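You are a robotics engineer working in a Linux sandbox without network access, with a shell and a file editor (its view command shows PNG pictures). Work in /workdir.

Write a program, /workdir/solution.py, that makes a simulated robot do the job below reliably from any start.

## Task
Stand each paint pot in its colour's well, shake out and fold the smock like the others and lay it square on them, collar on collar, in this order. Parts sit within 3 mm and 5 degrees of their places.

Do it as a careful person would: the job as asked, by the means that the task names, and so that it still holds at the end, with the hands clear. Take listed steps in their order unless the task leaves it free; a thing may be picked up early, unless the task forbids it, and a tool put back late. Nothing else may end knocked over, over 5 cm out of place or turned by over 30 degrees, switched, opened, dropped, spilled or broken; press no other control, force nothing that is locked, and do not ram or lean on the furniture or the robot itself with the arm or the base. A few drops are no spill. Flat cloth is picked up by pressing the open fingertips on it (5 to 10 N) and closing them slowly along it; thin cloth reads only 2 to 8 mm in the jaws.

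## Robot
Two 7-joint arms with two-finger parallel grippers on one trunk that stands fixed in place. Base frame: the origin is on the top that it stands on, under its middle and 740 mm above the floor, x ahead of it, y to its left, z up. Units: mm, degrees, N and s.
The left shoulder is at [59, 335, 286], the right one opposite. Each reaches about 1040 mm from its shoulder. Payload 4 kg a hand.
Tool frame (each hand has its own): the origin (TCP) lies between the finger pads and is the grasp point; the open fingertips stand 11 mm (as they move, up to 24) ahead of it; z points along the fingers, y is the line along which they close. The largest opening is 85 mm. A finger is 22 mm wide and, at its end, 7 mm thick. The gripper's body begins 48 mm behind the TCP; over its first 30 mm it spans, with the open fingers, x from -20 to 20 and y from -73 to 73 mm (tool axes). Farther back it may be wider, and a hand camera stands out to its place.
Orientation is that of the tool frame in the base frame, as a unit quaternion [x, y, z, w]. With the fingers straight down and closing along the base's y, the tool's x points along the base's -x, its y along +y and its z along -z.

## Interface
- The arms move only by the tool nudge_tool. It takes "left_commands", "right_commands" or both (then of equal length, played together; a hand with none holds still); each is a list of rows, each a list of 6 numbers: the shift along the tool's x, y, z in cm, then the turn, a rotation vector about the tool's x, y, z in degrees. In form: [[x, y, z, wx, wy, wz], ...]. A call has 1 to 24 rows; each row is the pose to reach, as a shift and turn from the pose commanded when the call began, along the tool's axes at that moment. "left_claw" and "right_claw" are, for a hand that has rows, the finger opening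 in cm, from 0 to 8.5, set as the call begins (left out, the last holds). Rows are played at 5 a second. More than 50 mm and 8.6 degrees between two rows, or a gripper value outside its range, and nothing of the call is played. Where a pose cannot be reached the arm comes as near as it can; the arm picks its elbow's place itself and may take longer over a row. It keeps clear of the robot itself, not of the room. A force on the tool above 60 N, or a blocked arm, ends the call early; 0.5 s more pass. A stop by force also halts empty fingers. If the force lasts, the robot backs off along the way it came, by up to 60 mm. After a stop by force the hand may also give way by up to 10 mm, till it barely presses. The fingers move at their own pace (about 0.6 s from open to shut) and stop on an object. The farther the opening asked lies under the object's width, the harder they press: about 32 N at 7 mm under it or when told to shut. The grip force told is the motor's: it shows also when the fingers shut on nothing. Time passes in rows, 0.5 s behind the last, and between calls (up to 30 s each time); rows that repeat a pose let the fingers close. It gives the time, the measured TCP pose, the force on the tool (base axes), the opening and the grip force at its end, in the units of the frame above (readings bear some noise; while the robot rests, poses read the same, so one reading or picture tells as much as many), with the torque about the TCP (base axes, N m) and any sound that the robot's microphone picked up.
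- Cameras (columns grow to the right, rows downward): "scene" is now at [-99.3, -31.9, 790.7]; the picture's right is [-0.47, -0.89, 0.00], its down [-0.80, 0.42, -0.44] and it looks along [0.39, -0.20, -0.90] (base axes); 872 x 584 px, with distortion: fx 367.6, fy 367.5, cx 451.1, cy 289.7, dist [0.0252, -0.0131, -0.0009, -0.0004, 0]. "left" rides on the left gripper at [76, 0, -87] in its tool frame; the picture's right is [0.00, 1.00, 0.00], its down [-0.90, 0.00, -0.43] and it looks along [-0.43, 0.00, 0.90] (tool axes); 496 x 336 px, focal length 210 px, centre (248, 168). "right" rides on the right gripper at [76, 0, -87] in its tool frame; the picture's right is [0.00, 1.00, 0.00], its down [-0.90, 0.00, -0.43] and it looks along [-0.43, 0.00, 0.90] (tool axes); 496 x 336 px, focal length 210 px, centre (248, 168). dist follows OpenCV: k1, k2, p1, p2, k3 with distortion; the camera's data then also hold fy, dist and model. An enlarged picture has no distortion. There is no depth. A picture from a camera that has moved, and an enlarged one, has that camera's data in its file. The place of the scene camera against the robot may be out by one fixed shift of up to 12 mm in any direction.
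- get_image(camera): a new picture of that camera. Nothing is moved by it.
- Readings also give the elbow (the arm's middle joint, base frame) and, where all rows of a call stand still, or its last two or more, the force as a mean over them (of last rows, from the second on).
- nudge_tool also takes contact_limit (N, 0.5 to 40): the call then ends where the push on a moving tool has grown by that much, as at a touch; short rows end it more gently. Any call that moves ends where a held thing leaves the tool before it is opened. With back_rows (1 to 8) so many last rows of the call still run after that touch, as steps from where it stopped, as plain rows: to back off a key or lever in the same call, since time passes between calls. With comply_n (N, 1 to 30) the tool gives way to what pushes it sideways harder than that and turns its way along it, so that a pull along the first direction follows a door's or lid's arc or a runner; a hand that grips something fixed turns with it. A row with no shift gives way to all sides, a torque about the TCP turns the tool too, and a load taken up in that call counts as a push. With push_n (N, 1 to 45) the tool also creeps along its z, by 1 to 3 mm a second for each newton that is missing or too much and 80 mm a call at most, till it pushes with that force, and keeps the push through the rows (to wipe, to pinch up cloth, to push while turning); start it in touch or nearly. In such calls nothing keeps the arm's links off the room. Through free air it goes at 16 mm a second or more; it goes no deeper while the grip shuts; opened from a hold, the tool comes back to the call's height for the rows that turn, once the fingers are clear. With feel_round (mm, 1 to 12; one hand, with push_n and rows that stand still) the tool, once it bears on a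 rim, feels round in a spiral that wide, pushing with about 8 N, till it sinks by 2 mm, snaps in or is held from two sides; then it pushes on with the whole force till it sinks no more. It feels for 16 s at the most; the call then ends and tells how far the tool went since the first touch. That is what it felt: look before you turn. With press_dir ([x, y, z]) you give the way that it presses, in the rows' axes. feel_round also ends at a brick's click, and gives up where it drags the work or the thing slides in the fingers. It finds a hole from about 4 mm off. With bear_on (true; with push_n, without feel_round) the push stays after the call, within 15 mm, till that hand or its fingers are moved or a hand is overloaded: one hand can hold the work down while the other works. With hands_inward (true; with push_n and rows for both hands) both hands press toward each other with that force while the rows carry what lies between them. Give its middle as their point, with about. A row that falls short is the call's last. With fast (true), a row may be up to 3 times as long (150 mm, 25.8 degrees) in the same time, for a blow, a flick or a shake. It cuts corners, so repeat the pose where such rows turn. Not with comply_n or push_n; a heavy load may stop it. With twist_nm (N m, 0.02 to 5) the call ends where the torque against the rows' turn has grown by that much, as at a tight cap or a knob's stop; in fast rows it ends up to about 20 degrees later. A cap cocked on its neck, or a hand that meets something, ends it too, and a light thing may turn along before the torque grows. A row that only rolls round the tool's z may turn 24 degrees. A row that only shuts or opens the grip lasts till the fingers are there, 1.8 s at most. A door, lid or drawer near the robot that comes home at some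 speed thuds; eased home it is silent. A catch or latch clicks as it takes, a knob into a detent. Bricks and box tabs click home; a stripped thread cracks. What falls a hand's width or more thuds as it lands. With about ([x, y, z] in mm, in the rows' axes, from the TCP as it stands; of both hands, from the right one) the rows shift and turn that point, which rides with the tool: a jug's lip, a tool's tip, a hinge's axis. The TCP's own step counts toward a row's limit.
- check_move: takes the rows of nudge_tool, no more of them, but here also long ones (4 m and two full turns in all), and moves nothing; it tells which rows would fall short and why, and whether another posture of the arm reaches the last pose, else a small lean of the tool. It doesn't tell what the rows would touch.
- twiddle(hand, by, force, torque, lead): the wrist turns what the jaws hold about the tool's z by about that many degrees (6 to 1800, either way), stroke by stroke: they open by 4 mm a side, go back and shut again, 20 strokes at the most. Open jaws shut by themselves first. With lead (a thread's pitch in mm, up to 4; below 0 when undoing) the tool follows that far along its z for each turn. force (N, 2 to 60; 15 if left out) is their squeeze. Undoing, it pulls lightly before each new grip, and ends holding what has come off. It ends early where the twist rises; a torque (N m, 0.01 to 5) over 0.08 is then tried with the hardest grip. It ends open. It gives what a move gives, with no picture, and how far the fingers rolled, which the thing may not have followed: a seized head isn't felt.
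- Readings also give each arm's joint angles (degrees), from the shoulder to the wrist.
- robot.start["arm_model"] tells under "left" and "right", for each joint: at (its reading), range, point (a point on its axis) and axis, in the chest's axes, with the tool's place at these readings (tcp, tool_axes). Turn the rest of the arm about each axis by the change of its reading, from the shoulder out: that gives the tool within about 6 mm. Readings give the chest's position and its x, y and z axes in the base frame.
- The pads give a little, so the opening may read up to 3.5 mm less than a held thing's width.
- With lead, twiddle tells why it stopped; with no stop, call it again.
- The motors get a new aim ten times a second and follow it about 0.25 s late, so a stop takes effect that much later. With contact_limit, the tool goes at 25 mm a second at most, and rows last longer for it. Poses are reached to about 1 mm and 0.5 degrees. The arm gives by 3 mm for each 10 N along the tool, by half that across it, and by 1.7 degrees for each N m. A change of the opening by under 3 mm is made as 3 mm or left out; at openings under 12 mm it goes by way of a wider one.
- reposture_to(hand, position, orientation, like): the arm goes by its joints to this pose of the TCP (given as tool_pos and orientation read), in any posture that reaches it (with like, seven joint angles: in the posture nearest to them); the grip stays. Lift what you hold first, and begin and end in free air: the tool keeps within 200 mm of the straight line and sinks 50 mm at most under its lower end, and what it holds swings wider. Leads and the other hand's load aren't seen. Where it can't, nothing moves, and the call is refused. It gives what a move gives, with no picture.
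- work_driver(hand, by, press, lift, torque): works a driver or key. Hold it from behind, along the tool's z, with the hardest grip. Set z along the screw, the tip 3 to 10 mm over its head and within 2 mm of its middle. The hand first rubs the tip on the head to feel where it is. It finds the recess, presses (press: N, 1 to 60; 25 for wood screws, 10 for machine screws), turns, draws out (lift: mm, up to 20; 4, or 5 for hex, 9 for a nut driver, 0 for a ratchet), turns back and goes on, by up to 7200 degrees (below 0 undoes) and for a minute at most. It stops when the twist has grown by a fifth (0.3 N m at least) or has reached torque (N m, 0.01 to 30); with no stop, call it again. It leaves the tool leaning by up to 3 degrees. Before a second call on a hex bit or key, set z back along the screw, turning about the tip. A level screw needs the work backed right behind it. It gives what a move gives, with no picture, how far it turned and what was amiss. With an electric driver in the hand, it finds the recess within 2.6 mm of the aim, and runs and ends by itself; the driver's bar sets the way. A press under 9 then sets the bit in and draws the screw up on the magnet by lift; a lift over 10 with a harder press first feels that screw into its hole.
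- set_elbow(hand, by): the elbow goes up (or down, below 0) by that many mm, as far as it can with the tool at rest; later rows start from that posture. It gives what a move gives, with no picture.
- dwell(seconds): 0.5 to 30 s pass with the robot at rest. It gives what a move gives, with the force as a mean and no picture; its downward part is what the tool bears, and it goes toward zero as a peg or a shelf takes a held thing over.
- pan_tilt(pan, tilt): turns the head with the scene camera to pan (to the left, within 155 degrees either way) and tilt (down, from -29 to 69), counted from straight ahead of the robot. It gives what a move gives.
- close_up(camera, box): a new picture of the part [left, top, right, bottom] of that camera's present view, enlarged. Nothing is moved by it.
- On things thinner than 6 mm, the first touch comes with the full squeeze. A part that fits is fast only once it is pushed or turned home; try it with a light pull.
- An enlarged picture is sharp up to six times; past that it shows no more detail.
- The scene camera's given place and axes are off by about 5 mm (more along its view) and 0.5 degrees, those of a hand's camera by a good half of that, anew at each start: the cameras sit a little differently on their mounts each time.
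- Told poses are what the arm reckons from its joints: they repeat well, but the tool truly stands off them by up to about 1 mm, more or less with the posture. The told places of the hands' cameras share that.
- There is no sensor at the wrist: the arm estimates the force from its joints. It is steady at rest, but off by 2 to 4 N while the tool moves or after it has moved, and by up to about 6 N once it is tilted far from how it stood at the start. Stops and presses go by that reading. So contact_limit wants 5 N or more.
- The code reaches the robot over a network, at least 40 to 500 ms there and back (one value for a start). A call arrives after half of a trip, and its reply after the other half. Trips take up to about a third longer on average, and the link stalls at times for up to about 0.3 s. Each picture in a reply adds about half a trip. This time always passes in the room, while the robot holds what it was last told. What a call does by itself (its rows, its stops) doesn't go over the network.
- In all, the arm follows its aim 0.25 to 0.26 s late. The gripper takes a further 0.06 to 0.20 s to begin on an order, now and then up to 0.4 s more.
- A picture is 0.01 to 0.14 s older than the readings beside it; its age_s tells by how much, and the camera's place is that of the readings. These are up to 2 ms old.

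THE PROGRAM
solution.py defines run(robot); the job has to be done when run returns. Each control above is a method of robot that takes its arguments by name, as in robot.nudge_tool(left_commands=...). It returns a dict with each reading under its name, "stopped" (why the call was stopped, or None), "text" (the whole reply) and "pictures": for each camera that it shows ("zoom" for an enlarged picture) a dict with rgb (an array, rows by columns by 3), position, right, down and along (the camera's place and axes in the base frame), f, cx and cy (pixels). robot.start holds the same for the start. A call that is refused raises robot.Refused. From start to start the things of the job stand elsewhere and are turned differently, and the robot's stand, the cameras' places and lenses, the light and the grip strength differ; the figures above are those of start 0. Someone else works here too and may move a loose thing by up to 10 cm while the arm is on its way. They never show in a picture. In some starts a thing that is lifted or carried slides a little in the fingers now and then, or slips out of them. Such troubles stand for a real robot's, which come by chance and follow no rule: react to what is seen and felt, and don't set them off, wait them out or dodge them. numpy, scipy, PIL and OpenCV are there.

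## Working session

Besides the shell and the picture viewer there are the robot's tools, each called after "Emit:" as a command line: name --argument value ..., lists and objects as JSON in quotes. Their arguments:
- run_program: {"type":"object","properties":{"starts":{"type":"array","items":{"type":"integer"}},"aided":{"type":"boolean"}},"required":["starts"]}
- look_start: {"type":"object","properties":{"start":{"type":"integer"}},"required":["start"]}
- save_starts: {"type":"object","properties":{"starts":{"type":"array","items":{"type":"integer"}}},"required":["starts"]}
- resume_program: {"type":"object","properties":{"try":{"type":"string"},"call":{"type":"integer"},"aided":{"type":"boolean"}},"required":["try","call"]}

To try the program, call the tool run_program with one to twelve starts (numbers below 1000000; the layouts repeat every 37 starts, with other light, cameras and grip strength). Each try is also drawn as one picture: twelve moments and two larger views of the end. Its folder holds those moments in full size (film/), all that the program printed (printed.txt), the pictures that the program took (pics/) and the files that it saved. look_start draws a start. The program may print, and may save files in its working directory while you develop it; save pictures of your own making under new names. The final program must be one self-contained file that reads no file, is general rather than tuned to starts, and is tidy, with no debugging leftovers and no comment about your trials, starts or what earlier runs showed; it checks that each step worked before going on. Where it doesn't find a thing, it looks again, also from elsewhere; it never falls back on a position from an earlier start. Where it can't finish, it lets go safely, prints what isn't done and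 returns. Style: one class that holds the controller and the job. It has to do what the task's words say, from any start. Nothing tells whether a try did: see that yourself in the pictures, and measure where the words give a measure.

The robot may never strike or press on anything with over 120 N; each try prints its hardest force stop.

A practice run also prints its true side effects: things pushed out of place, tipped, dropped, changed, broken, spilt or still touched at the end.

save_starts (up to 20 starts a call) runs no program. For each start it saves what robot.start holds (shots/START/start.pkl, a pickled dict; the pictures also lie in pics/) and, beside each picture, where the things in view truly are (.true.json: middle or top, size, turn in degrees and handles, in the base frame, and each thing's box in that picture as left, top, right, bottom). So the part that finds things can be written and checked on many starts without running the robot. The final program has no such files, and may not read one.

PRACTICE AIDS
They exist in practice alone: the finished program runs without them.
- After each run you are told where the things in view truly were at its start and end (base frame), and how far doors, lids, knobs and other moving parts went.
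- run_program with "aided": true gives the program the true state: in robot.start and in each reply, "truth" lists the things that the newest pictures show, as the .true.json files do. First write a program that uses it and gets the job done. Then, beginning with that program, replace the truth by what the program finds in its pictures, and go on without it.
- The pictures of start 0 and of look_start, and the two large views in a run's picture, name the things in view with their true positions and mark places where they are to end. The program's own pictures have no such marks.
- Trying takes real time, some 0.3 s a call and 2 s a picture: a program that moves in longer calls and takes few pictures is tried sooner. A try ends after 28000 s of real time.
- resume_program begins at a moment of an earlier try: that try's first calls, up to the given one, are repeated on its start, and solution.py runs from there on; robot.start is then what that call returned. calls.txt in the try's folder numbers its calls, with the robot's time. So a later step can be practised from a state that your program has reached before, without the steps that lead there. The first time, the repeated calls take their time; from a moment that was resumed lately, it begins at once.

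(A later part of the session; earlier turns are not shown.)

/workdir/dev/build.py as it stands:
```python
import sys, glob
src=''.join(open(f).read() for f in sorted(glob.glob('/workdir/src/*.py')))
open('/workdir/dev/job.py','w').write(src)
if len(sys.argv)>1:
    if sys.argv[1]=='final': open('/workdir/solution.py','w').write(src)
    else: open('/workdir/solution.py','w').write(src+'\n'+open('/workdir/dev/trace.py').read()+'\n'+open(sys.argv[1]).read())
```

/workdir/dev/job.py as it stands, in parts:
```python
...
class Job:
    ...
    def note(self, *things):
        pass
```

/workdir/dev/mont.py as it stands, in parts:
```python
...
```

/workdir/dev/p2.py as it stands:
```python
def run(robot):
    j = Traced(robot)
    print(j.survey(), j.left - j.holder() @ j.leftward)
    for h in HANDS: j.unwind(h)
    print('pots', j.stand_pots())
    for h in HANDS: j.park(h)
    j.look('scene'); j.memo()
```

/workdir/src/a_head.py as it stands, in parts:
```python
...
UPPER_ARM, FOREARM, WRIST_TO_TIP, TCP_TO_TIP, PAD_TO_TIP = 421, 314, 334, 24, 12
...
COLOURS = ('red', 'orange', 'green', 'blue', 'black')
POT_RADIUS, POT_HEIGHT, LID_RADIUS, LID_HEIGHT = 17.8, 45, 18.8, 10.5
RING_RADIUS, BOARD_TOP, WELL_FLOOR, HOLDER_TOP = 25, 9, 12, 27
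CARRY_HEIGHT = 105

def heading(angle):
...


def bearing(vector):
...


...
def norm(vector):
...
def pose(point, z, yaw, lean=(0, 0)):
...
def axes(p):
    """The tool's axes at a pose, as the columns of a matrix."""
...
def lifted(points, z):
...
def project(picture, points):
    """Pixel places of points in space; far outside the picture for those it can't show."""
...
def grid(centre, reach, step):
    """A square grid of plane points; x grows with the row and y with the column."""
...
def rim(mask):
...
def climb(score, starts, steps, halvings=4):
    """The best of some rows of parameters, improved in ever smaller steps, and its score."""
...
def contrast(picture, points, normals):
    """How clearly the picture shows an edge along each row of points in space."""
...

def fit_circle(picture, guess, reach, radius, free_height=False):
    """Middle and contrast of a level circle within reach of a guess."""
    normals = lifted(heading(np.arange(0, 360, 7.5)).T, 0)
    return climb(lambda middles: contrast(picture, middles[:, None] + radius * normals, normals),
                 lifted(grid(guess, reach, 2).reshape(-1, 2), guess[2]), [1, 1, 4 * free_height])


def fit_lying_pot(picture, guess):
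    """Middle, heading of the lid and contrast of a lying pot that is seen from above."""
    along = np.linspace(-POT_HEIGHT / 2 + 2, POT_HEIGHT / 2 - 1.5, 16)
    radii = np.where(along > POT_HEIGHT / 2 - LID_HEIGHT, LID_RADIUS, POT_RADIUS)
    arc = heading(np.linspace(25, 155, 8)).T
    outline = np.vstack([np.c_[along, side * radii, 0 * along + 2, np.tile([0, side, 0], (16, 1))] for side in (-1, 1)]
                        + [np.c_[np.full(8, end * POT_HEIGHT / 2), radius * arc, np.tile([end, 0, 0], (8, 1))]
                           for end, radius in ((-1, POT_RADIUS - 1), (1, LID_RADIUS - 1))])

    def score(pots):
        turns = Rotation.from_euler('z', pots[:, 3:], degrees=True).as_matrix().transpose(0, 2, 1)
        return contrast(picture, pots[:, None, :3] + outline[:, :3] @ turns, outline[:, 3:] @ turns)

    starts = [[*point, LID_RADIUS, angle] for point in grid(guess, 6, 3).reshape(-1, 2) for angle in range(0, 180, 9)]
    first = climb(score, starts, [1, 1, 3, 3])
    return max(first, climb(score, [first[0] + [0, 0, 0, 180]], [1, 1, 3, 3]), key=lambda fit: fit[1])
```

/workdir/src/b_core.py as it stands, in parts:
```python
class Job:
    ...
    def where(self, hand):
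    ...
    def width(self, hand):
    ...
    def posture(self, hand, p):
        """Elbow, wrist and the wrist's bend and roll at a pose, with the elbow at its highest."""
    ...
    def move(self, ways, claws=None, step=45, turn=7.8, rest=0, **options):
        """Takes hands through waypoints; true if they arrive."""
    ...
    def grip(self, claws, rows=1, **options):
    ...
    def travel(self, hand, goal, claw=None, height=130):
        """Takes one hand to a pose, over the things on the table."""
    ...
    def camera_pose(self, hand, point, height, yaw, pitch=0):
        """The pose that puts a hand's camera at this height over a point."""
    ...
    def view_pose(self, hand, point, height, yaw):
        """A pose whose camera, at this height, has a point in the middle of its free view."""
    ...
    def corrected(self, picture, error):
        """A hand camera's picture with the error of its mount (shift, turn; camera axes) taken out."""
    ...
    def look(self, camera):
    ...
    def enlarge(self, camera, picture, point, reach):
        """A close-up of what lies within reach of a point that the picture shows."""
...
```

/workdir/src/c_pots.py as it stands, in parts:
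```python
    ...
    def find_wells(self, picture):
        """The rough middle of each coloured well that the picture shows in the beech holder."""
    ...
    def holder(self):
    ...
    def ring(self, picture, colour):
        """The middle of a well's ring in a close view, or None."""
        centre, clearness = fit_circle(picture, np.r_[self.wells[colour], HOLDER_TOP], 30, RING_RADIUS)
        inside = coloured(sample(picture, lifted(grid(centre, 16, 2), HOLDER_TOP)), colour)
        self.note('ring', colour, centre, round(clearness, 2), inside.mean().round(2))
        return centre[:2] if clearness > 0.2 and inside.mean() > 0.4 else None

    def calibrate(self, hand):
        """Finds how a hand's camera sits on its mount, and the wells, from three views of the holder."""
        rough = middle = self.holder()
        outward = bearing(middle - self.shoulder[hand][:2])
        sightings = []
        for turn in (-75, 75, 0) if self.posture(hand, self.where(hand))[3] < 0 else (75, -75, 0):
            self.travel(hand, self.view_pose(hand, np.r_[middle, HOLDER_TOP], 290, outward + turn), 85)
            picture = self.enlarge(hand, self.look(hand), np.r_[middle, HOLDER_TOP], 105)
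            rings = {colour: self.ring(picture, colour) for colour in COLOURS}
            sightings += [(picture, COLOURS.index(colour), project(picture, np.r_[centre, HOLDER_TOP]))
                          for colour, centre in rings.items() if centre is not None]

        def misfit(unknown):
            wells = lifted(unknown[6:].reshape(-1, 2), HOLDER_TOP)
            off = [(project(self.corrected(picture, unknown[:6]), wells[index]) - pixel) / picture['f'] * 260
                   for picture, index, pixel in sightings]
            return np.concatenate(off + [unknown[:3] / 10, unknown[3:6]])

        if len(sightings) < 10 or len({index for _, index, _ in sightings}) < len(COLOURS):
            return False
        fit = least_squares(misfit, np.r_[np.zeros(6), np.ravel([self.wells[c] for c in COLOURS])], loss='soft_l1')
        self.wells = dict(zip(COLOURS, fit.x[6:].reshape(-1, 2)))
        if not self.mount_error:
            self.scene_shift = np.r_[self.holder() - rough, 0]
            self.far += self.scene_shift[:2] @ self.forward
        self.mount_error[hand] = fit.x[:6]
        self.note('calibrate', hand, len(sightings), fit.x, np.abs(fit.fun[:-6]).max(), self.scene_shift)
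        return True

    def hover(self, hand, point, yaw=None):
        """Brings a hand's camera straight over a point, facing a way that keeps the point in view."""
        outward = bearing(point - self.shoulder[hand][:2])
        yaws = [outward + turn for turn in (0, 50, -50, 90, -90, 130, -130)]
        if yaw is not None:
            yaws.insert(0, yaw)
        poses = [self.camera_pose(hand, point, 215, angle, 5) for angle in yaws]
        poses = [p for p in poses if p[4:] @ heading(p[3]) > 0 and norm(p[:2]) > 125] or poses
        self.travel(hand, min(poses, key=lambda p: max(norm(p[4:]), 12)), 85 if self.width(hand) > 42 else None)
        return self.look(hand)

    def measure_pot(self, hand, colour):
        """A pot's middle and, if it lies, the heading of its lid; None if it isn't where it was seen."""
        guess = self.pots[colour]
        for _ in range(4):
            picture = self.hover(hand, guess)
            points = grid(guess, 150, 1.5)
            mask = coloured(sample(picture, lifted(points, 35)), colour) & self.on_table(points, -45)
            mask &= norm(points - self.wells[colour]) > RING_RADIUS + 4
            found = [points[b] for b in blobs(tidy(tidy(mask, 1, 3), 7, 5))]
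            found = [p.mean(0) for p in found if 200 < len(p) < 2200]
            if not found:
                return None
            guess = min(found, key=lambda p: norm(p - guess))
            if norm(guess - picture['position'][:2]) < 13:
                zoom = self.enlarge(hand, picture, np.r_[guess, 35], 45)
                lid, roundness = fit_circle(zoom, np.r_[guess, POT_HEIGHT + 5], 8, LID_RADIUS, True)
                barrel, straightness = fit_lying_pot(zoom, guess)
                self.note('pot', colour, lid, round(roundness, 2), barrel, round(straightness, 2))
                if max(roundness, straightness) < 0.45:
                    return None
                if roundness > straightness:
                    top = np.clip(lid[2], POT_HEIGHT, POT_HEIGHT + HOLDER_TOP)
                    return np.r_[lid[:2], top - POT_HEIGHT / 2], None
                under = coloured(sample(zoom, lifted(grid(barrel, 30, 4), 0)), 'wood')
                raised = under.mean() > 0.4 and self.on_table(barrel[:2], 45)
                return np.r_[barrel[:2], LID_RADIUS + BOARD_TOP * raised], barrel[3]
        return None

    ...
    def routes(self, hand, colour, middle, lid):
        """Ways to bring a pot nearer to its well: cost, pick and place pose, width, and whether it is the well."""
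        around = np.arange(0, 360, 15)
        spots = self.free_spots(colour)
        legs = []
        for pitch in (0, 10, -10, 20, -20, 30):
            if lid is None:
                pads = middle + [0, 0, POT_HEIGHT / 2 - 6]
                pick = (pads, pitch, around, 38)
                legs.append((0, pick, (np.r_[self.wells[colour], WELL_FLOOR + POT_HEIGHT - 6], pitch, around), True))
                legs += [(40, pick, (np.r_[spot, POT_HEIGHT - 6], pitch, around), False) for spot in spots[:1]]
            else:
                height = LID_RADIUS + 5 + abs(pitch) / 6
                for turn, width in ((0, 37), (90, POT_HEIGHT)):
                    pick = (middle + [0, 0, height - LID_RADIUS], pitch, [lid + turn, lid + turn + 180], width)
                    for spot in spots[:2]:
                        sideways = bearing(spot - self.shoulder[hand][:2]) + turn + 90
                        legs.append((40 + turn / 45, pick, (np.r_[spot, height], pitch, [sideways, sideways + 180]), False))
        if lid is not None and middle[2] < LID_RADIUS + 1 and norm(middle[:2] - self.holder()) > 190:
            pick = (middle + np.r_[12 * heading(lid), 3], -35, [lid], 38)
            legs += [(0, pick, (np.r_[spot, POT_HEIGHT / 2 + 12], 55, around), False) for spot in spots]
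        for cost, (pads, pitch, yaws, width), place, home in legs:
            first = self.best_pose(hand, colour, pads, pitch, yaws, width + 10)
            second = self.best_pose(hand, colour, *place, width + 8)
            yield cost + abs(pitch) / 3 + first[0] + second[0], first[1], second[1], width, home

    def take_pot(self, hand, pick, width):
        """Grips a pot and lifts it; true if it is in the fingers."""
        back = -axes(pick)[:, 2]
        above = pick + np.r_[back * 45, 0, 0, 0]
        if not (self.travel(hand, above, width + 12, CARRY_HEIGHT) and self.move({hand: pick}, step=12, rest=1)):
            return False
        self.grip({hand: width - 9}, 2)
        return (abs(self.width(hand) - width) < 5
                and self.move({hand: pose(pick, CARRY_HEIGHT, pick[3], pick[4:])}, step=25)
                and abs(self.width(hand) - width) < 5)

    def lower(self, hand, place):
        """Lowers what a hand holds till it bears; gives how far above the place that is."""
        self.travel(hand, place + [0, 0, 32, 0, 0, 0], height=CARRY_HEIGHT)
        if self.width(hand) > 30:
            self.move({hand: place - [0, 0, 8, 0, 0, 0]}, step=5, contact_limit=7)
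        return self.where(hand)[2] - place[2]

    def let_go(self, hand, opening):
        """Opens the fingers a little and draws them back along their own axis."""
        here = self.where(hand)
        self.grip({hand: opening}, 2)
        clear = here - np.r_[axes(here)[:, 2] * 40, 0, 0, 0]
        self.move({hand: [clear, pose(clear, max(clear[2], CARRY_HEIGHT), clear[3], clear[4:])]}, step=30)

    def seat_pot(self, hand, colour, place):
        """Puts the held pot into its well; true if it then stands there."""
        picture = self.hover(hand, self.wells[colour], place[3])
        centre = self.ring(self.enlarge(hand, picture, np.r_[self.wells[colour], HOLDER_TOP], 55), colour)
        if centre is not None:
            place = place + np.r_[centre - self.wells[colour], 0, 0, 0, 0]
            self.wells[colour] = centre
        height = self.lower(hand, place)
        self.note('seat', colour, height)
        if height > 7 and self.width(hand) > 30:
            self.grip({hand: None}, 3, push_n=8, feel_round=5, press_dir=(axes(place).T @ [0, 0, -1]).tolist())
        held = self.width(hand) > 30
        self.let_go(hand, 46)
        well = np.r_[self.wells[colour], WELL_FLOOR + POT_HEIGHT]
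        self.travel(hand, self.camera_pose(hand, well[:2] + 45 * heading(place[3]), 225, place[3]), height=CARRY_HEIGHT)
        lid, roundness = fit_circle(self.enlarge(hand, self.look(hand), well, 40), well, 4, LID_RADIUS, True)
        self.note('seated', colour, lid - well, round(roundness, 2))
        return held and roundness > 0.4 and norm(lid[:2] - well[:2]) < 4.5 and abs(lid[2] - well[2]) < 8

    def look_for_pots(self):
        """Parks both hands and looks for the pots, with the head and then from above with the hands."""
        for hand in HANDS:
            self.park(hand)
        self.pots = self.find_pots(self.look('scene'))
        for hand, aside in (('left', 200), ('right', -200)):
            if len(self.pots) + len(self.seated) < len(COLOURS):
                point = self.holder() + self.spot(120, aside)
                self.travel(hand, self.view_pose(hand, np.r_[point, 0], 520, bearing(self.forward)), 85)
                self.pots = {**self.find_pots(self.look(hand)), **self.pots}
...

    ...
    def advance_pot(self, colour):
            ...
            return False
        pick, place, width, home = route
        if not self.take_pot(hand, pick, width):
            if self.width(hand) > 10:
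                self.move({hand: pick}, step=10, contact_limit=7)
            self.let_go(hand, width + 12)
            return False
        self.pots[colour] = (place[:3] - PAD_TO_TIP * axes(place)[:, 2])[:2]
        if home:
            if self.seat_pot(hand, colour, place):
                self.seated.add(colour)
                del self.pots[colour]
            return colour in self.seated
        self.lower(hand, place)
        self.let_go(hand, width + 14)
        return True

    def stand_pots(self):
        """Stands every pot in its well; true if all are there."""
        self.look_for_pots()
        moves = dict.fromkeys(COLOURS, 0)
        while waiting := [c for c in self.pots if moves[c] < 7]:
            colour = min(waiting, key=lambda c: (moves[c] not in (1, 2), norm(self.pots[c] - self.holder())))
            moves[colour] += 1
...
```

```bash
cd /workdir; python - <<'E'
a=open('src/a_head.py').read()
i=a.index("def fit_circle"); k=a.index("def fit_lying_pot")
a=a[:i]+'''def fit_circle(picture, guess, reach, radii, free_height=False):
    """Middle and contrast of level circles about one point within reach of a guess."""
    normals = np.tile(lifted(heading(np.arange(0, 360, 7.5)).T, 0), (len(radii), 1))
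    outline = np.repeat(radii, 48)[:, None] * normals
    return climb(lambda middles: contrast(picture, middles[:, None] + outline, normals),
                 lifted(grid(guess, reach, 1).reshape(-1, 2), guess[2]), [0.5, 0.5, 4 * free_height])


def fit_held_pot(picture, pads, frame):
    """Foot, tilt and contrast of a held pot that should stand along the z of a frame, closed on along its y."""
    lid, foot = (lifted(heading(angles).T, 0) for angles in (np.r_[-50:51:10, 130:231:5], np.r_[-50:51:5]))
    outline = np.vstack([LID_RADIUS * lid + [0, 0, LID_HEIGHT / 2], POT_RADIUS * foot + [0, 0, 0.5 - PAD_HEIGHT]])

    def turns(pots):
        return Rotation.from_euler('y', pots[:, 2:], degrees=True).as_matrix().transpose(0, 2, 1) @ frame.T

    def score(pots):
        middles = pads + pots[:, :2] @ frame[:, ::2].T
        clearness = contrast(picture, middles[:, None] + outline @ turns(pots), np.vstack([lid, foot]) @ turns(pots))
        return clearness - 0.006 * abs(pots[:, 2])

    best, clearness = climb(score, list(itertools.product(range(-6, 7), range(-12, 5), range(-18, 19, 6))), [0.5, 0.5, 2])
    return pads + frame[:, ::2] @ best[:2] - PAD_HEIGHT * turns(best[None])[0, 2], best[2], clearness


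'''+a[k:]
a=a.replace("17.8, 45, 18.8, 10.5\nRING_RADIUS, BOARD_TOP, WELL_FLOOR, HOLDER_TOP = 25, 9, 12, 27\nCARRY_HEIGHT = 105","17.5, 45, 18.7, 10.5\nHOLE_RADIUS, RING_RADIUS, BOARD_TOP, WELL_FLOOR, HOLDER_TOP = 18.2, 24, 9, 17.5, 27\nPAD_HEIGHT = 39     # where the pads grip a standing pot, over its foot\nCARRY_HEIGHT = 105")
open('src/a_head.py','w').write(a)

c=open('src/c_pots.py').read()
c=c.replace("30, RING_RADIUS)","8, [HOLE_RADIUS, RING_RADIUS])").replace("clearness > 0.2 and inside.mean() > 0.4","clearness > 0.4 and inside.mean() > 0.25")
c=c.replace("LID_RADIUS, True)","[LID_RADIUS], True)")
c=c.replace("""        for turn in (-75, 75, 0) if self.posture(hand, self.where(hand))[3] < 0 else (75, -75, 0):
            self.travel(hand, self.view_pose(hand, np.r_[middle, HOLDER_TOP], 290, outward + turn), 85)
            picture = self.enlarge(hand, self.look(hand), np.r_[middle, HOLDER_TOP], 105)
""","""        for turn, height in ((-75, 280), (0, 400), (75, 280), (0, 250)):
            self.travel(hand, self.view_pose(hand, np.r_[self.holder(), HOLDER_TOP], height, outward + turn), 85)
            picture = self.look(hand)
            self.wells.update(self.find_wells(picture))
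            picture = self.enlarge(hand, picture, np.r_[self.holder(), HOLDER_TOP], 100)
""").replace("""        rough = middle = self.holder()
        outward = bearing(middle""","""        rough = self.holder()
        outward = bearing(rough""").replace("loss='soft_l1')","\n                            loss='cauchy', f_scale=0.5)").replace("COLOURS])], \n","COLOURS])],\n")
c=c.replace("""            off = [(project(self.corrected(picture, unknown[:6]), wells[index]) - pixel) / picture['f'] * 260""","""            off = [(project(self.corrected(picture, unknown[:6]), wells[index]) - pixel) / picture['f'] * 260""").replace("[unknown[:3] / 10, unknown[3:6]]","[unknown[:3] / 30, unknown[3:6] / 3]")
c=c.replace("""                    top = np.clip(lid[2], POT_HEIGHT, POT_HEIGHT + HOLDER_TOP)
                    return np.r_[lid[:2], top - POT_HEIGHT / 2], None""","""                    foot = min((0, BOARD_TOP, HOLDER_TOP), key=lambda z: abs(z + POT_HEIGHT - lid[2]))
                    return np.r_[lid[:2], foot + POT_HEIGHT / 2], None""")
c=c.replace("middle + [0, 0, POT_HEIGHT / 2 - 6]","middle + [0, 0, PAD_HEIGHT - POT_HEIGHT / 2]").replace("WELL_FLOOR + POT_HEIGHT - 6","WELL_FLOOR + PAD_HEIGHT").replace("np.r_[spot, POT_HEIGHT - 6]","np.r_[spot, PAD_HEIGHT]")
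i=c.index("    def lower("); k=c.index("    def let_go")
c=c[:i]+'''    def holds_pot(self, hand):
        return self.width(hand) > 32

    def lower(self, hand, place, gap):
        """Lowers a held pot, slowly over the last gap, till it bears; gives how far above the place that is."""
        above = place + [0, 0, gap, 0, 0, 0]
        if self.travel(hand, above + [0, 0, 15, 0, 0, 0], height=CARRY_HEIGHT) and self.move({hand: above}, step=8, rest=1):
            self.move({hand: place - [0, 0, 6, 0, 0, 0]}, step=3, contact_limit=6)
        return self.where(hand)[2] - place[2]

'''+c[k:]
i=c.index("    def seat_pot("); k=c.index("    def look_for_pots")
c=c[:i]+'''    def aim_pot(self, hand, colour, place):
        """The place pose set right by a look at the well and at how the pot sits in the fingers."""
        picture = self.hover(hand, self.wells[colour], place[3])
        if not self.holds_pot(hand):
            return None
        seen = self.find_wells(picture).get(colour, self.wells[colour])
        self.wells[colour] = seen
        centre = self.ring(self.enlarge(hand, picture, np.r_[seen, HOLDER_TOP], 35), colour)
        if centre is None:
            return None
        self.wells[colour] = centre
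        here = self.where(hand)
        pads = here[:3] - PAD_TO_TIP * axes(here)[:, 2]
        frame = axes(here) @ axes(place).T @ Rotation.from_euler('z', place[3], degrees=True).as_matrix()
        foot, tilt, clearness = fit_held_pot(self.enlarge(hand, picture, pads - [0, 0, 15], 35), pads, frame)
        self.note('held', colour, frame.T @ (foot - pads) + [0, 0, PAD_HEIGHT], tilt, round(clearness, 2))
        if clearness < 0.4:
            foot, tilt = pads - PAD_HEIGHT * frame[:, 2], 0
        upright = pose(place, 0, place[3], place[4:] + heading(place[3]) * tilt)
        upright[:3] = np.r_[centre, WELL_FLOOR] - axes(upright) @ axes(here).T @ (foot - here[:3])
        return upright

    def seat_pot(self, hand, colour, place):
        """Lowers the held pot into its well, feeling for it if it meets the rim; true once it is in."""
        for spiral in (2.5, 4):
            goal = self.aim_pot(hand, colour, place)
            if goal is None:
                return False
            height = self.lower(hand, goal, HOLDER_TOP - WELL_FLOOR + 4)
            self.note('seat', colour, round(height, 1), self.where(hand) - goal)
            if height > 4.5 and self.holds_pot(hand):
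                self.grip({hand: None}, 2, push_n=7, feel_round=spiral, press_dir=(-axes(goal)[2]).tolist())
            if self.holds_pot(hand) and self.where(hand)[2] - goal[2] < 4.5:
                return True
            self.move({hand: pose(goal, CARRY_HEIGHT, goal[3], goal[4:])}, step=25)
        return False

    def stands_in_well(self, hand, colour):
        """Looks from a slant, which tells a pot in the well from an empty well or one on its rim."""
        top, yaw = np.r_[self.wells[colour], WELL_FLOOR + POT_HEIGHT], self.where(hand)[3]
        self.travel(hand, self.camera_pose(hand, top[:2] + 45 * heading(yaw), 225, yaw), height=CARRY_HEIGHT)
        lid, roundness = fit_circle(self.enlarge(hand, self.look(hand), top, 40), top, 5, [LID_RADIUS], True)
        self.note('seated', colour, lid - top, round(roundness, 2))
        return roundness > 0.4 and norm(lid[:2] - top[:2]) < 7 and abs(lid[2] - top[2]) < 6

'''+c[k:]
i=c.index("        pick, place, width, home = route"); k=c.index("    def stand_pots")
c=c[:i]+'''        pick, place, width, home = route
        if not self.take_pot(hand, pick, width):
            if self.holds_pot(hand):
                self.lower(hand, pick, 5)
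            self.let_go(hand, width + 12)
            return False
        if home:
            if self.seat_pot(hand, colour, place):
                self.let_go(hand, 46)
                if self.stands_in_well(hand, colour):
                    self.seated.add(colour)
                    del self.pots[colour]
                return colour in self.seated
            place = pick
        if self.holds_pot(hand):
            self.lower(hand, place, 12)
        arrived = self.holds_pot(hand)
        self.let_go(hand, width + 14)
        self.pots[colour] = (place[:3] - PAD_TO_TIP * axes(place)[:, 2])[:2]
        return arrived

'''+c[k:]
c=c.replace("""        if not (self.travel(hand, above, width + 12, CARRY_HEIGHT) and self.move({hand: pick}, step=12, rest=1)):
            return False
""","""        if not (self.travel(hand, above, width + 12, CARRY_HEIGHT) and self.move({hand: pick}, step=12)):
            return False
""")
c=c.replace("85 if self.width(hand) > 42 else None)","None if carrying else 85)").replace("def hover(self, hand, point, yaw=None):","def hover(self, hand, point, yaw=None, carrying=False):").replace("self.hover(hand, self.wells[colour], place[3])","self.hover(hand, self.wells[colour], place[3], True)")
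c=c.replace("""        self.travel(hand, min(poses, key=lambda p: max(norm(p[4:]), 12)), None if carrying else 85)""","""        self.travel(hand, min(poses, key=lambda p: max(norm(p[4:]), 12)), None if carrying else 85, CARRY_HEIGHT)""")
c=c.replace("        for _ in range(4):\n            picture = self.hover(hand, guess)","        for _ in range(4):\n            picture = self.hover(hand, guess)")
open('src/c_pots.py','w').write(c)
E
python dev/build.py dev/p2.py
```

```text
(no output)
```

Emit:
run_program --starts '[1,4,6,0]' --aided true

```text
start 1: the program ran to its end; ended at 234 s after 156 calls; force stops 0; side effects: none; picture: runs/024_start1/film.png
truly, at the start (base frame, mm): paint pot middle [446.0, 179.0, 23.0], turned -34.0 degrees; paint pot middle [496.0, -13.0, 32.0], turned -17.0 degrees; paint pot middle [415.0, -53.0, 32.0], turned 100.0 degrees; paint pot middle [506.0, 94.0, 32.0], turned -109.0 degrees; paint pot middle [385.0, 17.0, 32.0], turned -74.0 degrees; yellow painting smock middle [110.0, -748.0, 32.0], its own corners (two of the hem, then the upper outer ends) [[105.0, -827.0, 1.0], [105.0, -754.0, 1.0], [214.0, -711.0, 1.0], [27.0, -793.0, 1.0]], the middle of its top edge [142.0, -668.0, 5.0], 21% lying open; folded smock middle [384.0, -702.0, 40.0], turned 95.0 degrees; pots board middle [370.0, 15.0, 5.0], turned 90.0 degrees; folded smock middle [371.0, -709.0, 19.0], turned 92.0 degrees; beech pot holder middle [288.0, 15.0, 18.0], turned 90.0 degrees; smock board middle [379.0, -707.0, 5.0], turned 93.0 degrees
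truly, at the end (base frame, mm): paint pot middle [247.0, -56.0, 40.0], turned -35.0 degrees; paint pot middle [252.0, 4.0, 40.0], turned 9.0 degrees; paint pot middle [256.0, 61.0, 40.0], turned 92.0 degrees; paint pot middle [307.0, -59.0, 40.0], turned -109.0 degrees; paint pot middle [315.0, 58.0, 40.0], turned -62.0 degrees; yellow painting smock middle [110.0, -748.0, 32.0], its own corners (two of the hem, then the upper outer ends) [[105.0, -827.0, 1.0], [105.0, -754.0, 1.0], [214.0, -711.0, 1.0], [27.0, -793.0, 1.0]], the middle of its top edge [142.0, -668.0, 5.0], 21% lying open; folded smock middle [384.0, -702.0, 40.0], turned 95.0 degrees
True 511.87598452523116
pots True

start 4: the program ran to its end; ended at 226 s after 169 calls; force stops 0; side effects: none; picture: runs/024_start4/film.png
truly, at the start (base frame, mm): paint pot middle [295.0, 199.0, 23.0], turned 40.0 degrees; paint pot middle [510.0, 48.0, 18.0], turned -89.0 degrees; paint pot middle [451.0, -128.0, 32.0], turned 164.0 degrees; paint pot middle [350.0, -114.0, 32.0], turned -61.0 degrees; paint pot middle [513.0, -5.0, 18.0], turned 80.0 degrees; yellow painting smock middle [32.0, -803.0, 32.0], its own corners (two of the hem, then the upper outer ends) [[11.0, -880.0, 1.0], [26.0, -808.0, 1.0], [141.0, -788.0, 1.0], [-58.0, -831.0, 1.0]], the middle of its top edge [79.0, -731.0, 5.0], 20% lying open; folded smock middle [329.0, -824.0, 40.0], turned 91.0 degrees; folded smock middle [319.0, -828.0, 19.0], turned 88.0 degrees; smock board middle [324.0, -829.0, 5.0], turned 90.0 degrees; pots board middle [320.0, -35.0, 5.0], turned 90.0 degrees; beech pot holder middle [238.0, -35.0, 18.0], turned 90.0 degrees
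truly, at the end (base frame, mm): paint pot middle [205.0, -89.0, 40.0], turned 24.0 degrees; paint pot middle [205.0, -30.0, 40.0], turned -22.0 degrees; paint pot middle [207.0, 27.0, 40.0], turned -167.0 degrees; paint pot middle [265.0, -90.0, 40.0], turned -47.0 degrees; paint pot middle [268.0, 26.0, 40.0], turned 52.0 degrees; yellow painting smock middle [32.0, -803.0, 32.0], its own corners (two of the hem, then the upper outer ends) [[11.0, -880.0, 1.0], [26.0, -808.0, 1.0], [141.0, -788.0, 1.0], [-58.0, -831.0, 1.0]], the middle of its top edge [79.0, -731.0, 5.0], 20% lying open
True 512.8
pots True

start 6: the program ran to its end; ended at 225 s after 166 calls; force stops 0; side effects: none; picture: runs/024_start6/film.png
truly, at the start (base frame, mm): paint pot middle [180.0, 313.0, 23.0], turned -180.0 degrees; paint pot middle [396.0, 139.0, 32.0], turned 2.0 degrees; paint pot middle [353.0, 199.0, 32.0], turned 94.0 degrees; paint pot middle [299.0, 267.0, 32.0], turned 93.0 degrees; paint pot middle [265.0, 187.0, 32.0], turned 29.0 degrees; yellow painting smock middle [607.0, -610.0, 32.0], its own corners (two of the hem, then the upper outer ends) [[649.0, -677.0, 2.0], [607.0, -618.0, 1.0], [670.0, -519.0, 1.0], [566.0, -695.0, 1.0]], the middle of its top edge [586.0, -526.0, 5.0], 20% lying open; folded smock middle [751.0, -326.0, 40.0], turned 123.0 degrees; pots board middle [251.0, 130.0, 5.0], turned 135.0 degrees; folded smock middle [742.0, -332.0, 19.0], turned 121.0 degrees; smock board middle [749.0, -333.0, 5.0], turned 122.0 degrees; beech pot holder middle [193.0, 72.0, 18.0], turned 135.0 degrees
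truly, at the end (base frame, mm): paint pot middle [180.0, 313.0, 23.0], turned -180.0 degrees; paint pot middle [172.0, 52.0, 40.0], turned 31.0 degrees; paint pot middle [131.0, 93.0, 40.0], turned 108.0 degrees; paint pot middle [255.0, 52.0, 40.0], turned 78.0 degrees; paint pot middle [174.0, 134.0, 40.0], turned 29.0 degrees; yellow painting smock middle [607.0, -610.0, 32.0], its own corners (two of the hem, then the upper outer ends) [[649.0, -677.0, 2.0], [607.0, -618.0, 1.0], [670.0, -519.0, 1.0], [566.0, -695.0, 1.0]], the middle of its top edge [586.0, -526.0, 5.0], 20% lying open; pots board middle [251.0, 130.0, 5.0], turned 135.0 degrees; beech pot holder middle [193.0, 72.0, 18.0], turned 135.0 degrees
True 298.85292745713934
pots False

start 0: the program ran to its end; ended at 248 s after 168 calls; force stops 0; side effects: none; picture: runs/024_start0/film.png
truly, at the start (base frame, mm): paint pot middle [324.0, 339.0, 23.0], turned -69.0 degrees; paint pot middle [376.0, 106.0, 32.0], turned -87.0 degrees; paint pot middle [315.0, 97.0, 32.0], turned 100.0 degrees; paint pot middle [397.0, 306.0, 19.0], turned 169.0 degrees; paint pot middle [324.0, 198.0, 32.0], turned -162.0 degrees; yellow painting smock middle [-31.0, -627.0, 32.0], its own corners (two of the hem, then the upper outer ends) [[4.0, -698.0, 1.0], [-32.0, -635.0, 1.0], [41.0, -543.0, 1.0], [-80.0, -708.0, 1.0]], the middle of its top edge [-43.0, -541.0, 5.0], 21% lying open; pots board middle [270.0, 165.0, 5.0], turned 90.0 degrees; beech pot holder middle [188.0, 165.0, 18.0], turned 90.0 degrees
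truly, at the end (base frame, mm): paint pot middle [157.0, 108.0, 40.0], turned -68.0 degrees; paint pot middle [157.0, 165.0, 40.0], turned -72.0 degrees; paint pot middle [157.0, 224.0, 40.0], turned 116.0 degrees; paint pot middle [218.0, 107.0, 40.0], turned 0.0 degrees; paint pot middle [68.0, 142.0, 23.0], turned -48.0 degrees; yellow painting smock middle [-31.0, -627.0, 32.0], its own corners (two of the hem, then the upper outer ends) [[4.0, -698.0, 1.0], [-32.0, -635.0, 1.0], [41.0, -543.0, 1.0], [-80.0, -708.0, 1.0]], the middle of its top edge [-43.0, -541.0, 5.0], 21% lying open; folded smock middle [287.0, -570.0, 40.0], turned 96.0 degrees
True 508.0
pots False
```

```bash
cd /workdir; for s in 1 4 6 0; do echo == $s; grep -E "NOTE (held|seat|calib)|REFUSED|feel_round|left the" runs/024_start$s/log.txt | cut -c1-170; done
```

```text
== 1
NOTE calibrate right 20 [ -0.2   0.2  -3.2  -0.3   0.1  -0.3 259.2 -41.8 318.7  74.4 258.8  74.2 259.   16.2 319.2 -41.6] 0.24944684478511978 [ 7.4 -2.5  0. ]
NOTE held orange [0.5 0.  0.5] -0.375 0.78
NOTE seat orange -0.4 [-0.4  0.6 -0.4 -0.2  0.   0.1]
NOTE seated orange [0.2 1.4 1.5] 0.62
NOTE held green [ 0.3  0.  -1. ] -0.625 0.82
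NOTE seat green -0.9 [ 0.2 -1.1 -0.9 -0.1  0.  -0.1]
NOTE seated green [0.6 0.2 1.2] 0.68
NOTE held blue [ 0.6  0.  -0.5] -0.5 0.81
NOTE seat blue -0.9 [ 0.1  0.5 -0.9 -0.3 -0.2  0. ]
NOTE seated blue [0.7 1.5 0.2] 0.76
NOTE held red [ 1.5 -0.   4.5] 7.125 0.85
NOTE seat red 6.6 [ 0.5 -0.1  6.6  0.1 -0.1 -0.1]
[101] nudge_tool  real=18.5/122 t=150.4  push_n=7 feel_round=2.5 press_dir=[-0.12403445145048535, -1.9521067095476056e-18, 0.9922779121059669]
NOTE held red [-1.9 -0.   5.4] 12.125 0.82
NOTE seat red 5.8 [1.1 1.8 5.8 0.1 0.5 0.2]
[110] nudge_tool  real=19.7/151 t=176.2  push_n=7 feel_round=4 press_dir=[-0.21004518135738254, -7.560123305383156e-18, 0.9776916803310459]
NOTE held red [ 0.3 -0.   0.5] 0.0 0.85
NOTE seat red 0.0 [ 0.1 -0.2  0.  -0.2 -0.2 -0.3]
NOTE seated red [-0.1 -0.4  1. ] 0.7
NOTE held black [ 1.1  0.  -0.6] -1.0 0.91
NOTE seat black -1.2 [ 0.5 -0.2 -1.2  0.   0.1  0.2]
NOTE seated black [0.5 0.4 1.2] 0.75
== 4
NOTE calibrate right 20 [ -0.6  -2.1  -4.6  -0.3   0.4  -0.5 207.2 -94.2 266.   22.4 205.9  21.8 206.5 -36.2 267.2 -93.6] 0.11789562527824798 [-11.4   6.8   0. ]
NOTE held black [ 0.  -0.  -0.5] -0.625 0.9
NOTE seat black -1.0 [ 0.2 -0.2 -1.  -0.2 -0.1 -0. ]
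NOTE seated black [0.7 1.1 0.5] 0.76
NOTE held red [ 1.4  0.  -0.7] -1.375 0.85
NOTE seat red -1.5 [-0.   0.6 -1.5 -0.2 -0.   0.1]
NOTE seated red [-1.7 -0.2 -4. ] 0.7
NOTE held green [ 2.1 -0.  -2. ] 0.0 0.79
NOTE seat green -0.3 [ 0.6  0.7 -0.3  0.1  0.1 -0.1]
NOTE seated green [-0.1  0.7  0.2] 0.64
NOTE held orange [-1.  -0.  -0.9] 0.0 0.85
NOTE seat orange 5.4 [-0.4 -0.4  5.4  0.   0.  -0.1]
[118] nudge_tool  real=18.5/135 t=160.2  push_n=7 feel_round=2.5 press_dir=[-0.0, -0.0, 1.0]
NOTE seated orange [1.6 3.5 1.2] 0.62
NOTE held blue [1.3 0.  0.3] 0.0 0.8
NOTE seat blue -0.3 [ 0.1  0.5 -0.3  0.  -0.3 -0. ]
NOTE seated blue [0.  1.  0.2] 0.77
== 6
NOTE calibrate right 20 [  0.1   1.5   2.3  -0.1   0.1   0.1 213.4   9.9 174.1 135.1 131.3  92.7 172.3  51.2 256.4  52.3] 0.15625490134421227 [-11.7  11.8   0. ]
NOTE held orange [-0.1 -0.  -0.6] 0.0 0.77
NOTE seat orange 0.4 [-0.  -0.1  0.4  0.   0.2 -0. ]
NOTE seated orange [1.2 0.4 1.8] 0.65
NOTE held green [-1.3 -0.   0.5] -0.125 0.69
NOTE seat green 0.5 [-0.7 -0.5  0.5 -0.2  0.  -0. ]
NOTE seated green [0.9 0.6 1.2] 0.73
NOTE held black [0.7 0.  1.6] 0.0 0.85
NOTE seat black 1.1 [-0.4 -0.1  1.1 -0.3 -0.1  0.1]
NOTE seated black [ 0.4 -0.2  1.2] 0.77
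NOTE held blue [-1.   0.  -0.4] -0.375 0.53
NOTE seat blue -0.7 [-0.4 -0.3 -0.7  0.1 -0.2 -0.1]
NOTE seated blue [0.9 0.8 1.2] 0.79
== 0
NOTE calibrate right 20 [  1.2  -1.6   1.7  -0.2   0.2  -0.4 157.  107.  216.4 223.5 156.3 223.2 156.6 165.  217.3 107.2] 0.1281883004971852 [-9.7  7.2  0. ]
[27] nudge_tool  real=1.1/34 t=44.6 stopped in row 4 (right hand): the held thing left the tool; the commanded pose is now the measured one 
NOTE held green [-0.4 -0.  -1.2] -1.5 0.79
NOTE seat green -0.1 [ 0.1 -0.1 -0.1  0.   0.   0. ]
NOTE seated green [-0.2  1.3  1.5] 0.66
NOTE held blue [0.3 0.  0.4] -0.75 0.76
NOTE seat blue 0.3 [ 0.6 -0.4  0.3 -0.1 -0.  -0.1]
NOTE seated blue [-0.5  0.8  1. ] 0.77
NOTE held red [-0.1  0.   0.3] -0.375 0.78
NOTE seat red 0.2 [ 0.2  0.5  0.2  0.3 -0.2  0.3]
NOTE seated red [-0.5  1.1  2. ] 0.65
NOTE calibrate left 18 [  0.7   0.2  -3.1  -0.2   0.1  -0.3 157.9 107.  217.  223.1 157.3 223.  157.6 165.1 217.9 107.6] 1.8401683937727058 [-9.7  7.2  0. ]
NOTE held black [-6.1  0.  -4.2] 5.0 0.76
NOTE seat black 3.4 [  -0.6   -0.3    3.4 -359.9   -0.7    0.6]
NOTE seated black [ 0.7 -1.2 -0.8] 0.75
```

```bash
cd /workdir; grep -E "NOTE (pot|route) red" runs/024_start1/log.txt | cut -c1-200; echo; grep -E "NOTE (pot|route) red|SHORT" runs/024_start6/log.txt | cut -c1-200 | tail -8; tail -22 runs/024_start6/log.txt | cut -c1-200; echo; grep -E "NOTE (pot|route) (orange|black)" runs/024_start0/log.txt | cut -c1-200; sed -n '/^\[27\]/,/^\[36\]/p' runs/024_start0/log.txt | cut -c1-170; python dev/mont.py 2 1744 $(ls runs/024_start0/pics/*scene.png | tail -1) $(ls runs/024_start6/pics/*scene.png | tail -1)
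```

```text
NOTE pot red [446.3 180.8  45.5] 0.9 [450.7 181.6  -7.7 284.8] 0.41
NOTE route red 0.39198384824909926 right [array([446.3, 180.8,  27. ,  60. ,   0. ,   0. ]), array([259.2, -41.8,  44.5,  60. ,   0. ,   0. ]), 38, True]
NOTE pot red [441.7 173.9  45.5] 0.88 [435.  173.7  -8.7 251.1] 0.38
NOTE route red 0.3914899857486214 right [array([441.7, 173.9,  27. ,  60. ,   0. ,   0. ]), array([252.3, -51.1,  44.5,  60. ,   0. ,   0. ]), 38, True]

   SHORT {'right': array([ 470.7, -244.5,  330. ,   11.8,    0. ,    0. ])}
NOTE pot red [180.9 312.8  46.8] 0.9 [176.1 316.9  33.  319.5] 0.35
NOTE route red 0.9545668120984316 right [array([180.9, 312.8,  27. ,  75. ,   0. ,   0. ]), array([213.4,   9.9,  44.5,  90. ,   0. ,   0. ]), 38, True]
   SHORT {'right': array([180.9, 312.8,  72. ,  75. ,   0. ,   0. ])}
   SHORT {'right': array([180.9, 312.8,  47. ,  75. ,   0. ,   0. ])}
   SHORT {'right': array([174.8, 282.2, 145.1,  76.7,   0.5,   2.1])}
   SHORT {'right': array([ 470.7, -244.5,  330. ,   11.8,    0. ,    0. ])}
   SHORT {'right': array([ 470.7, -244.5,  330. ,   11.8,    0. ,    0. ])}
[158] close_up right real=0.8/182
NOTE pot red [180.9 312.8  46.8] 0.9 [176.1 316.9  33.  319.5] 0.35
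NOTE route red 0.9545668120984316 right [array([180.9, 312.8,  27. ,  75. ,   0. ,   0. ]), array([213.4,   9.9,  44.5,  90. ,   0. ,   0. ]), 38, True]
[159] nudge_tool  real=1.3/183 t=217.8  right_claw=5.0
      R n=4 [172.8 268.8 104.6  77.6   0.5   3.6] w=49.9 F=[0.3, -0.8, -0.2] q=[73, 48, -12, 69, 10, 61, -8]
   SHORT {'right': array([180.9, 312.8,  72. ,  75. ,   0. ,   0. ])}
[160] nudge_tool  real=0.7/184 t=218.9  
      R n=4 [175.1 283.7 105.1  76.7   0.5   2.1] w=49.9 F=[0.6, -1.9, 0.7] q=[74, 50, -12, 62, 10, 66, -9]
   SHORT {'right': array([180.9, 312.8,  47. ,  75. ,   0. ,   0. ])}
[161] nudge_tool  real=0.8/185 t=220.2  right_claw=5.0
      R n=2 [175.8 283.8 105.   76.7   0.4   2.2] w=49.9 F=[1.1, -2.1, 0.5] q=[74, 50, -12, 62, 10, 66, -9]
[162] nudge_tool  real=0.7/185 t=221.3  
      R n=3 [175.8 283.5 108.7  76.7   0.4   2.2] w=49.9 F=[1.2, -2.0, -0.6] q=[74, 50, -12, 62, 10, 66, -9]
   SHORT {'right': array([174.8, 282.2, 145.1,  76.7,   0.5,   2.1])}
[163] nudge_tool  real=1.0/186 t=222.9  right_claw=8.5
      R n=16 [177.6 281.7 107.2  76.8   0.5   2.1] w=84.9 F=[2.4, -3.8, -1.7] q=[74, 50, -12, 63, 10, 66, -8]
   SHORT {'right': array([ 470.7, -244.5,  330. ,   11.8,    0. ,    0. ])}
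[164] get_image scene real=1.2/187
[165] nudge_tool  real=0.7/188 t=224.6 stopped in row 1 (left hand): the arm was blocked (arm near the other arm); the commanded pose is now the measured one right_claw=8.5
      R n=16 [177.9 281.3 107.7  76.8   0.4   2.2] w=85.2 F=[1.1, -2.9, 1.0] q=[74, 50, -12, 63, 10, 66, -8]
   SHORT {'right': array([ 470.7, -244.5,  330. ,   11.8,    0. ,    0. ])}
[166] get_image scene real=1.2/190

NOTE pot orange [322.5 198.5  55. ] 0.8 [329.  200.1   3.5 109.5] 0.35
NOTE route orange 0.14514818113083075 right [array([322.5, 198.5,  36. ,  60. ,   0. ,   0. ]), array([216.4, 223.5,  44.5,  75. ,   0. ,   0. ]), 38, True]
NOTE pot black [397.2 313.1  31.8] 0.5 [396.2 306.3  18.7  84.2] 0.89
NOTE pot black [399.4 311.9  42.5] 0.45 [398.2 306.6  16.8  83.8] 0.84
NOTE route black 14.568651783608919 left [array([398.8, 311.7,  11.9,  83.8,  -3.8, -34.8]), array([ 328.5, -121.8,   27.6,  315. ,   38.9,  -38.9]), 38, False]
NOTE pot black [ 324.2 -118.5   45.8] 0.91 [ 322.9 -106.8   30.5  276.9] 0.42
NOTE route black 0.33812113253983017 left [array([ 324.2, -118.5,   27. ,  300. ,    0. ,   -0. ]), array([217.9, 107.6,  44.5, 315. ,   0. ,  -0. ]), 38, True]
[27] nudge_tool  real=1.1/34 t=44.6 stopped in row 4 (right hand): the held thing left the tool; the commanded pose is now the measured one 
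      R n=4 [199.7 159.4  97.9  75.    1.3   4.6] w=29.2 F=[-1.8, 0.3, 1.2] q=[75, 35, 2, 95, -2, 46, 3]
   SHORT {'right': array([199.3, 159.7,  97.8,  75. ,   1.3,   4.8])}
[28] get_image right real=0.4/34
[29] nudge_tool  real=0.6/35 t=45.9  right_claw=5.2
      R n=2 [199.5 159.6  97.8  75.    1.1   4.6] w=52.1 F=[-1.9, 0.5, 1.7] q=[75, 35, 2, 95, -2, 46, 3]
[30] nudge_tool  real=0.6/36 t=47.1  
      R n=3 [199.  155.4 137.7  75.    1.1   4.6] w=52.1 F=[-1.6, -1.0, -0.3] q=[75, 31, 2, 93, -1, 51, 2]
[31] nudge_tool  real=2.1/38 t=50.5  right_claw=8.5
      R n=14 [ 479.8 -328.4  332.6    0.1    0.3    0.2] w=85.3 F=[0.3, -1.3, 0.1] q=[26, 16, 35, 82, -9, 86, 9]
[32] get_image scene real=1.1/39
[33] nudge_tool  real=2.1/41 t=55.3  right_claw=8.5
      R n=19 [118.6 100.4  95.5 138.9  -3.6   2.8] w=85.3 F=[-0.9, -1.1, 1.1] q=[71, 30, -11, 107, 2, 42, 57]
[34] get_image right real=0.4/42
[35] nudge_tool  real=2.3/44 t=60.0  right_claw=8.5
      R n=19 [ 481.  -331.2  326.7   -0.2   -0.1    0.1] w=85.3 F=[-1.4, -0.7, -0.8] q=[25, 16, 36, 82, -10, 85, 10]
[36] get_image scene real=1.6/45
```

View /workdir/dev/v.jpg

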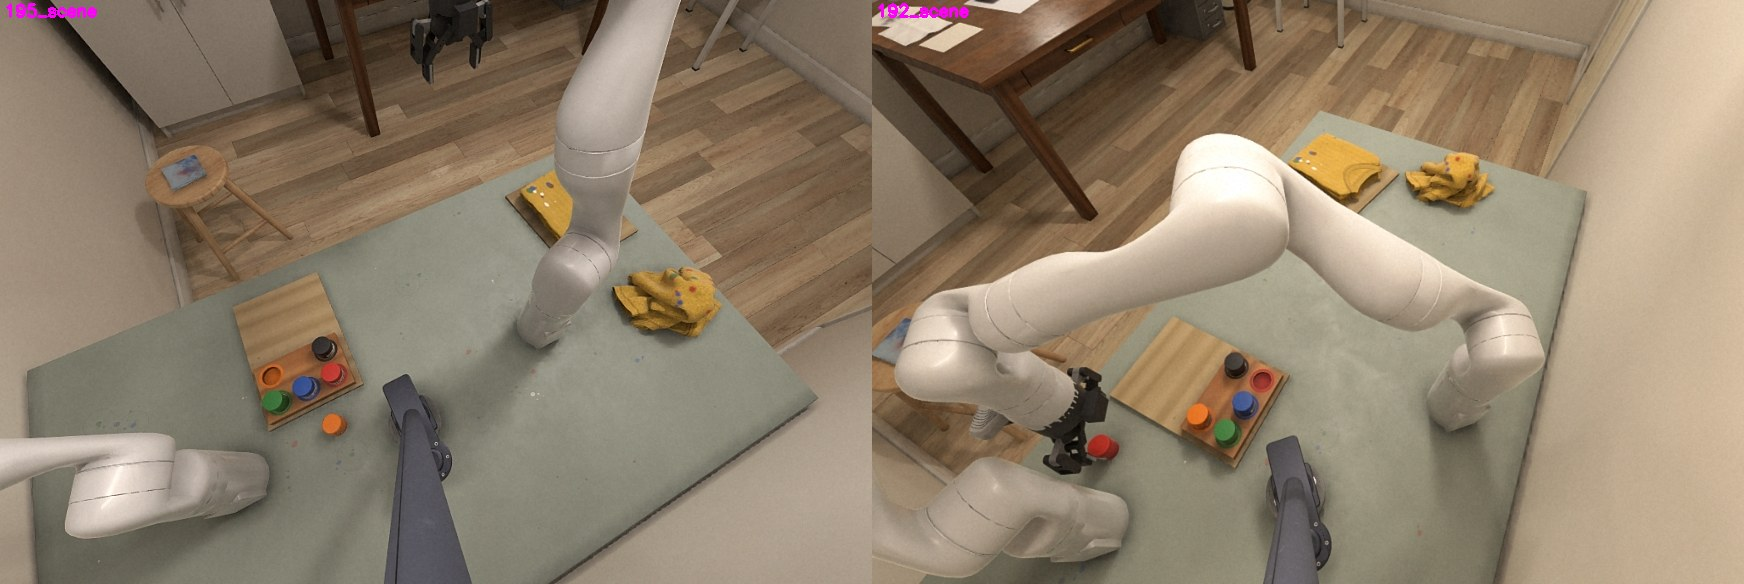

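```bash
cd /workdir; grep -B2 "NOTE held red" runs/024_start1/log.txt | grep close_up; grep -B2 "NOTE held black" runs/024_start0/log.txt | grep close_up;  cat > dev/callpic.py <<'E'
import sys,glob,re
def callpic(run,n):
    "picture file of the n-th call of a run"
    calls=[l.split() for l in open(f'/workdir/runs/{run}/calls.txt')]
    k=sum(1 for c in calls[:n] if c[-1] in('get_image','close_up'))
    files=sorted(f for f in glob.glob(f'/workdir/runs/{run}/pics/*.png') if not f.split('/')[-1].startswith('000'))
    return files[k-1]
if __name__=='__main__':
    print(*[callpic(sys.argv[1],int(n)) for n in sys.argv[2:]])
E
A=$(grep -B2 "NOTE held red" runs/024_start1/log.txt | grep close_up | sed 's/\[\([0-9]*\)\].*/\1/'); B=$(grep -B2 "NOTE held black" runs/024_start0/log.txt | grep close_up | sed 's/\[\([0-9]*\)\].*/\1/'); python dev/mont.py 3 1500 $(python dev/callpic.py 024_start1 $A) $(python dev/callpic.py 024_start0 $B 34)
```

```text
[97] close_up right real=0.5/100
[106] close_up right real=0.6/127
[127] close_up right real=0.5/171
[158] close_up left real=0.5/188
```

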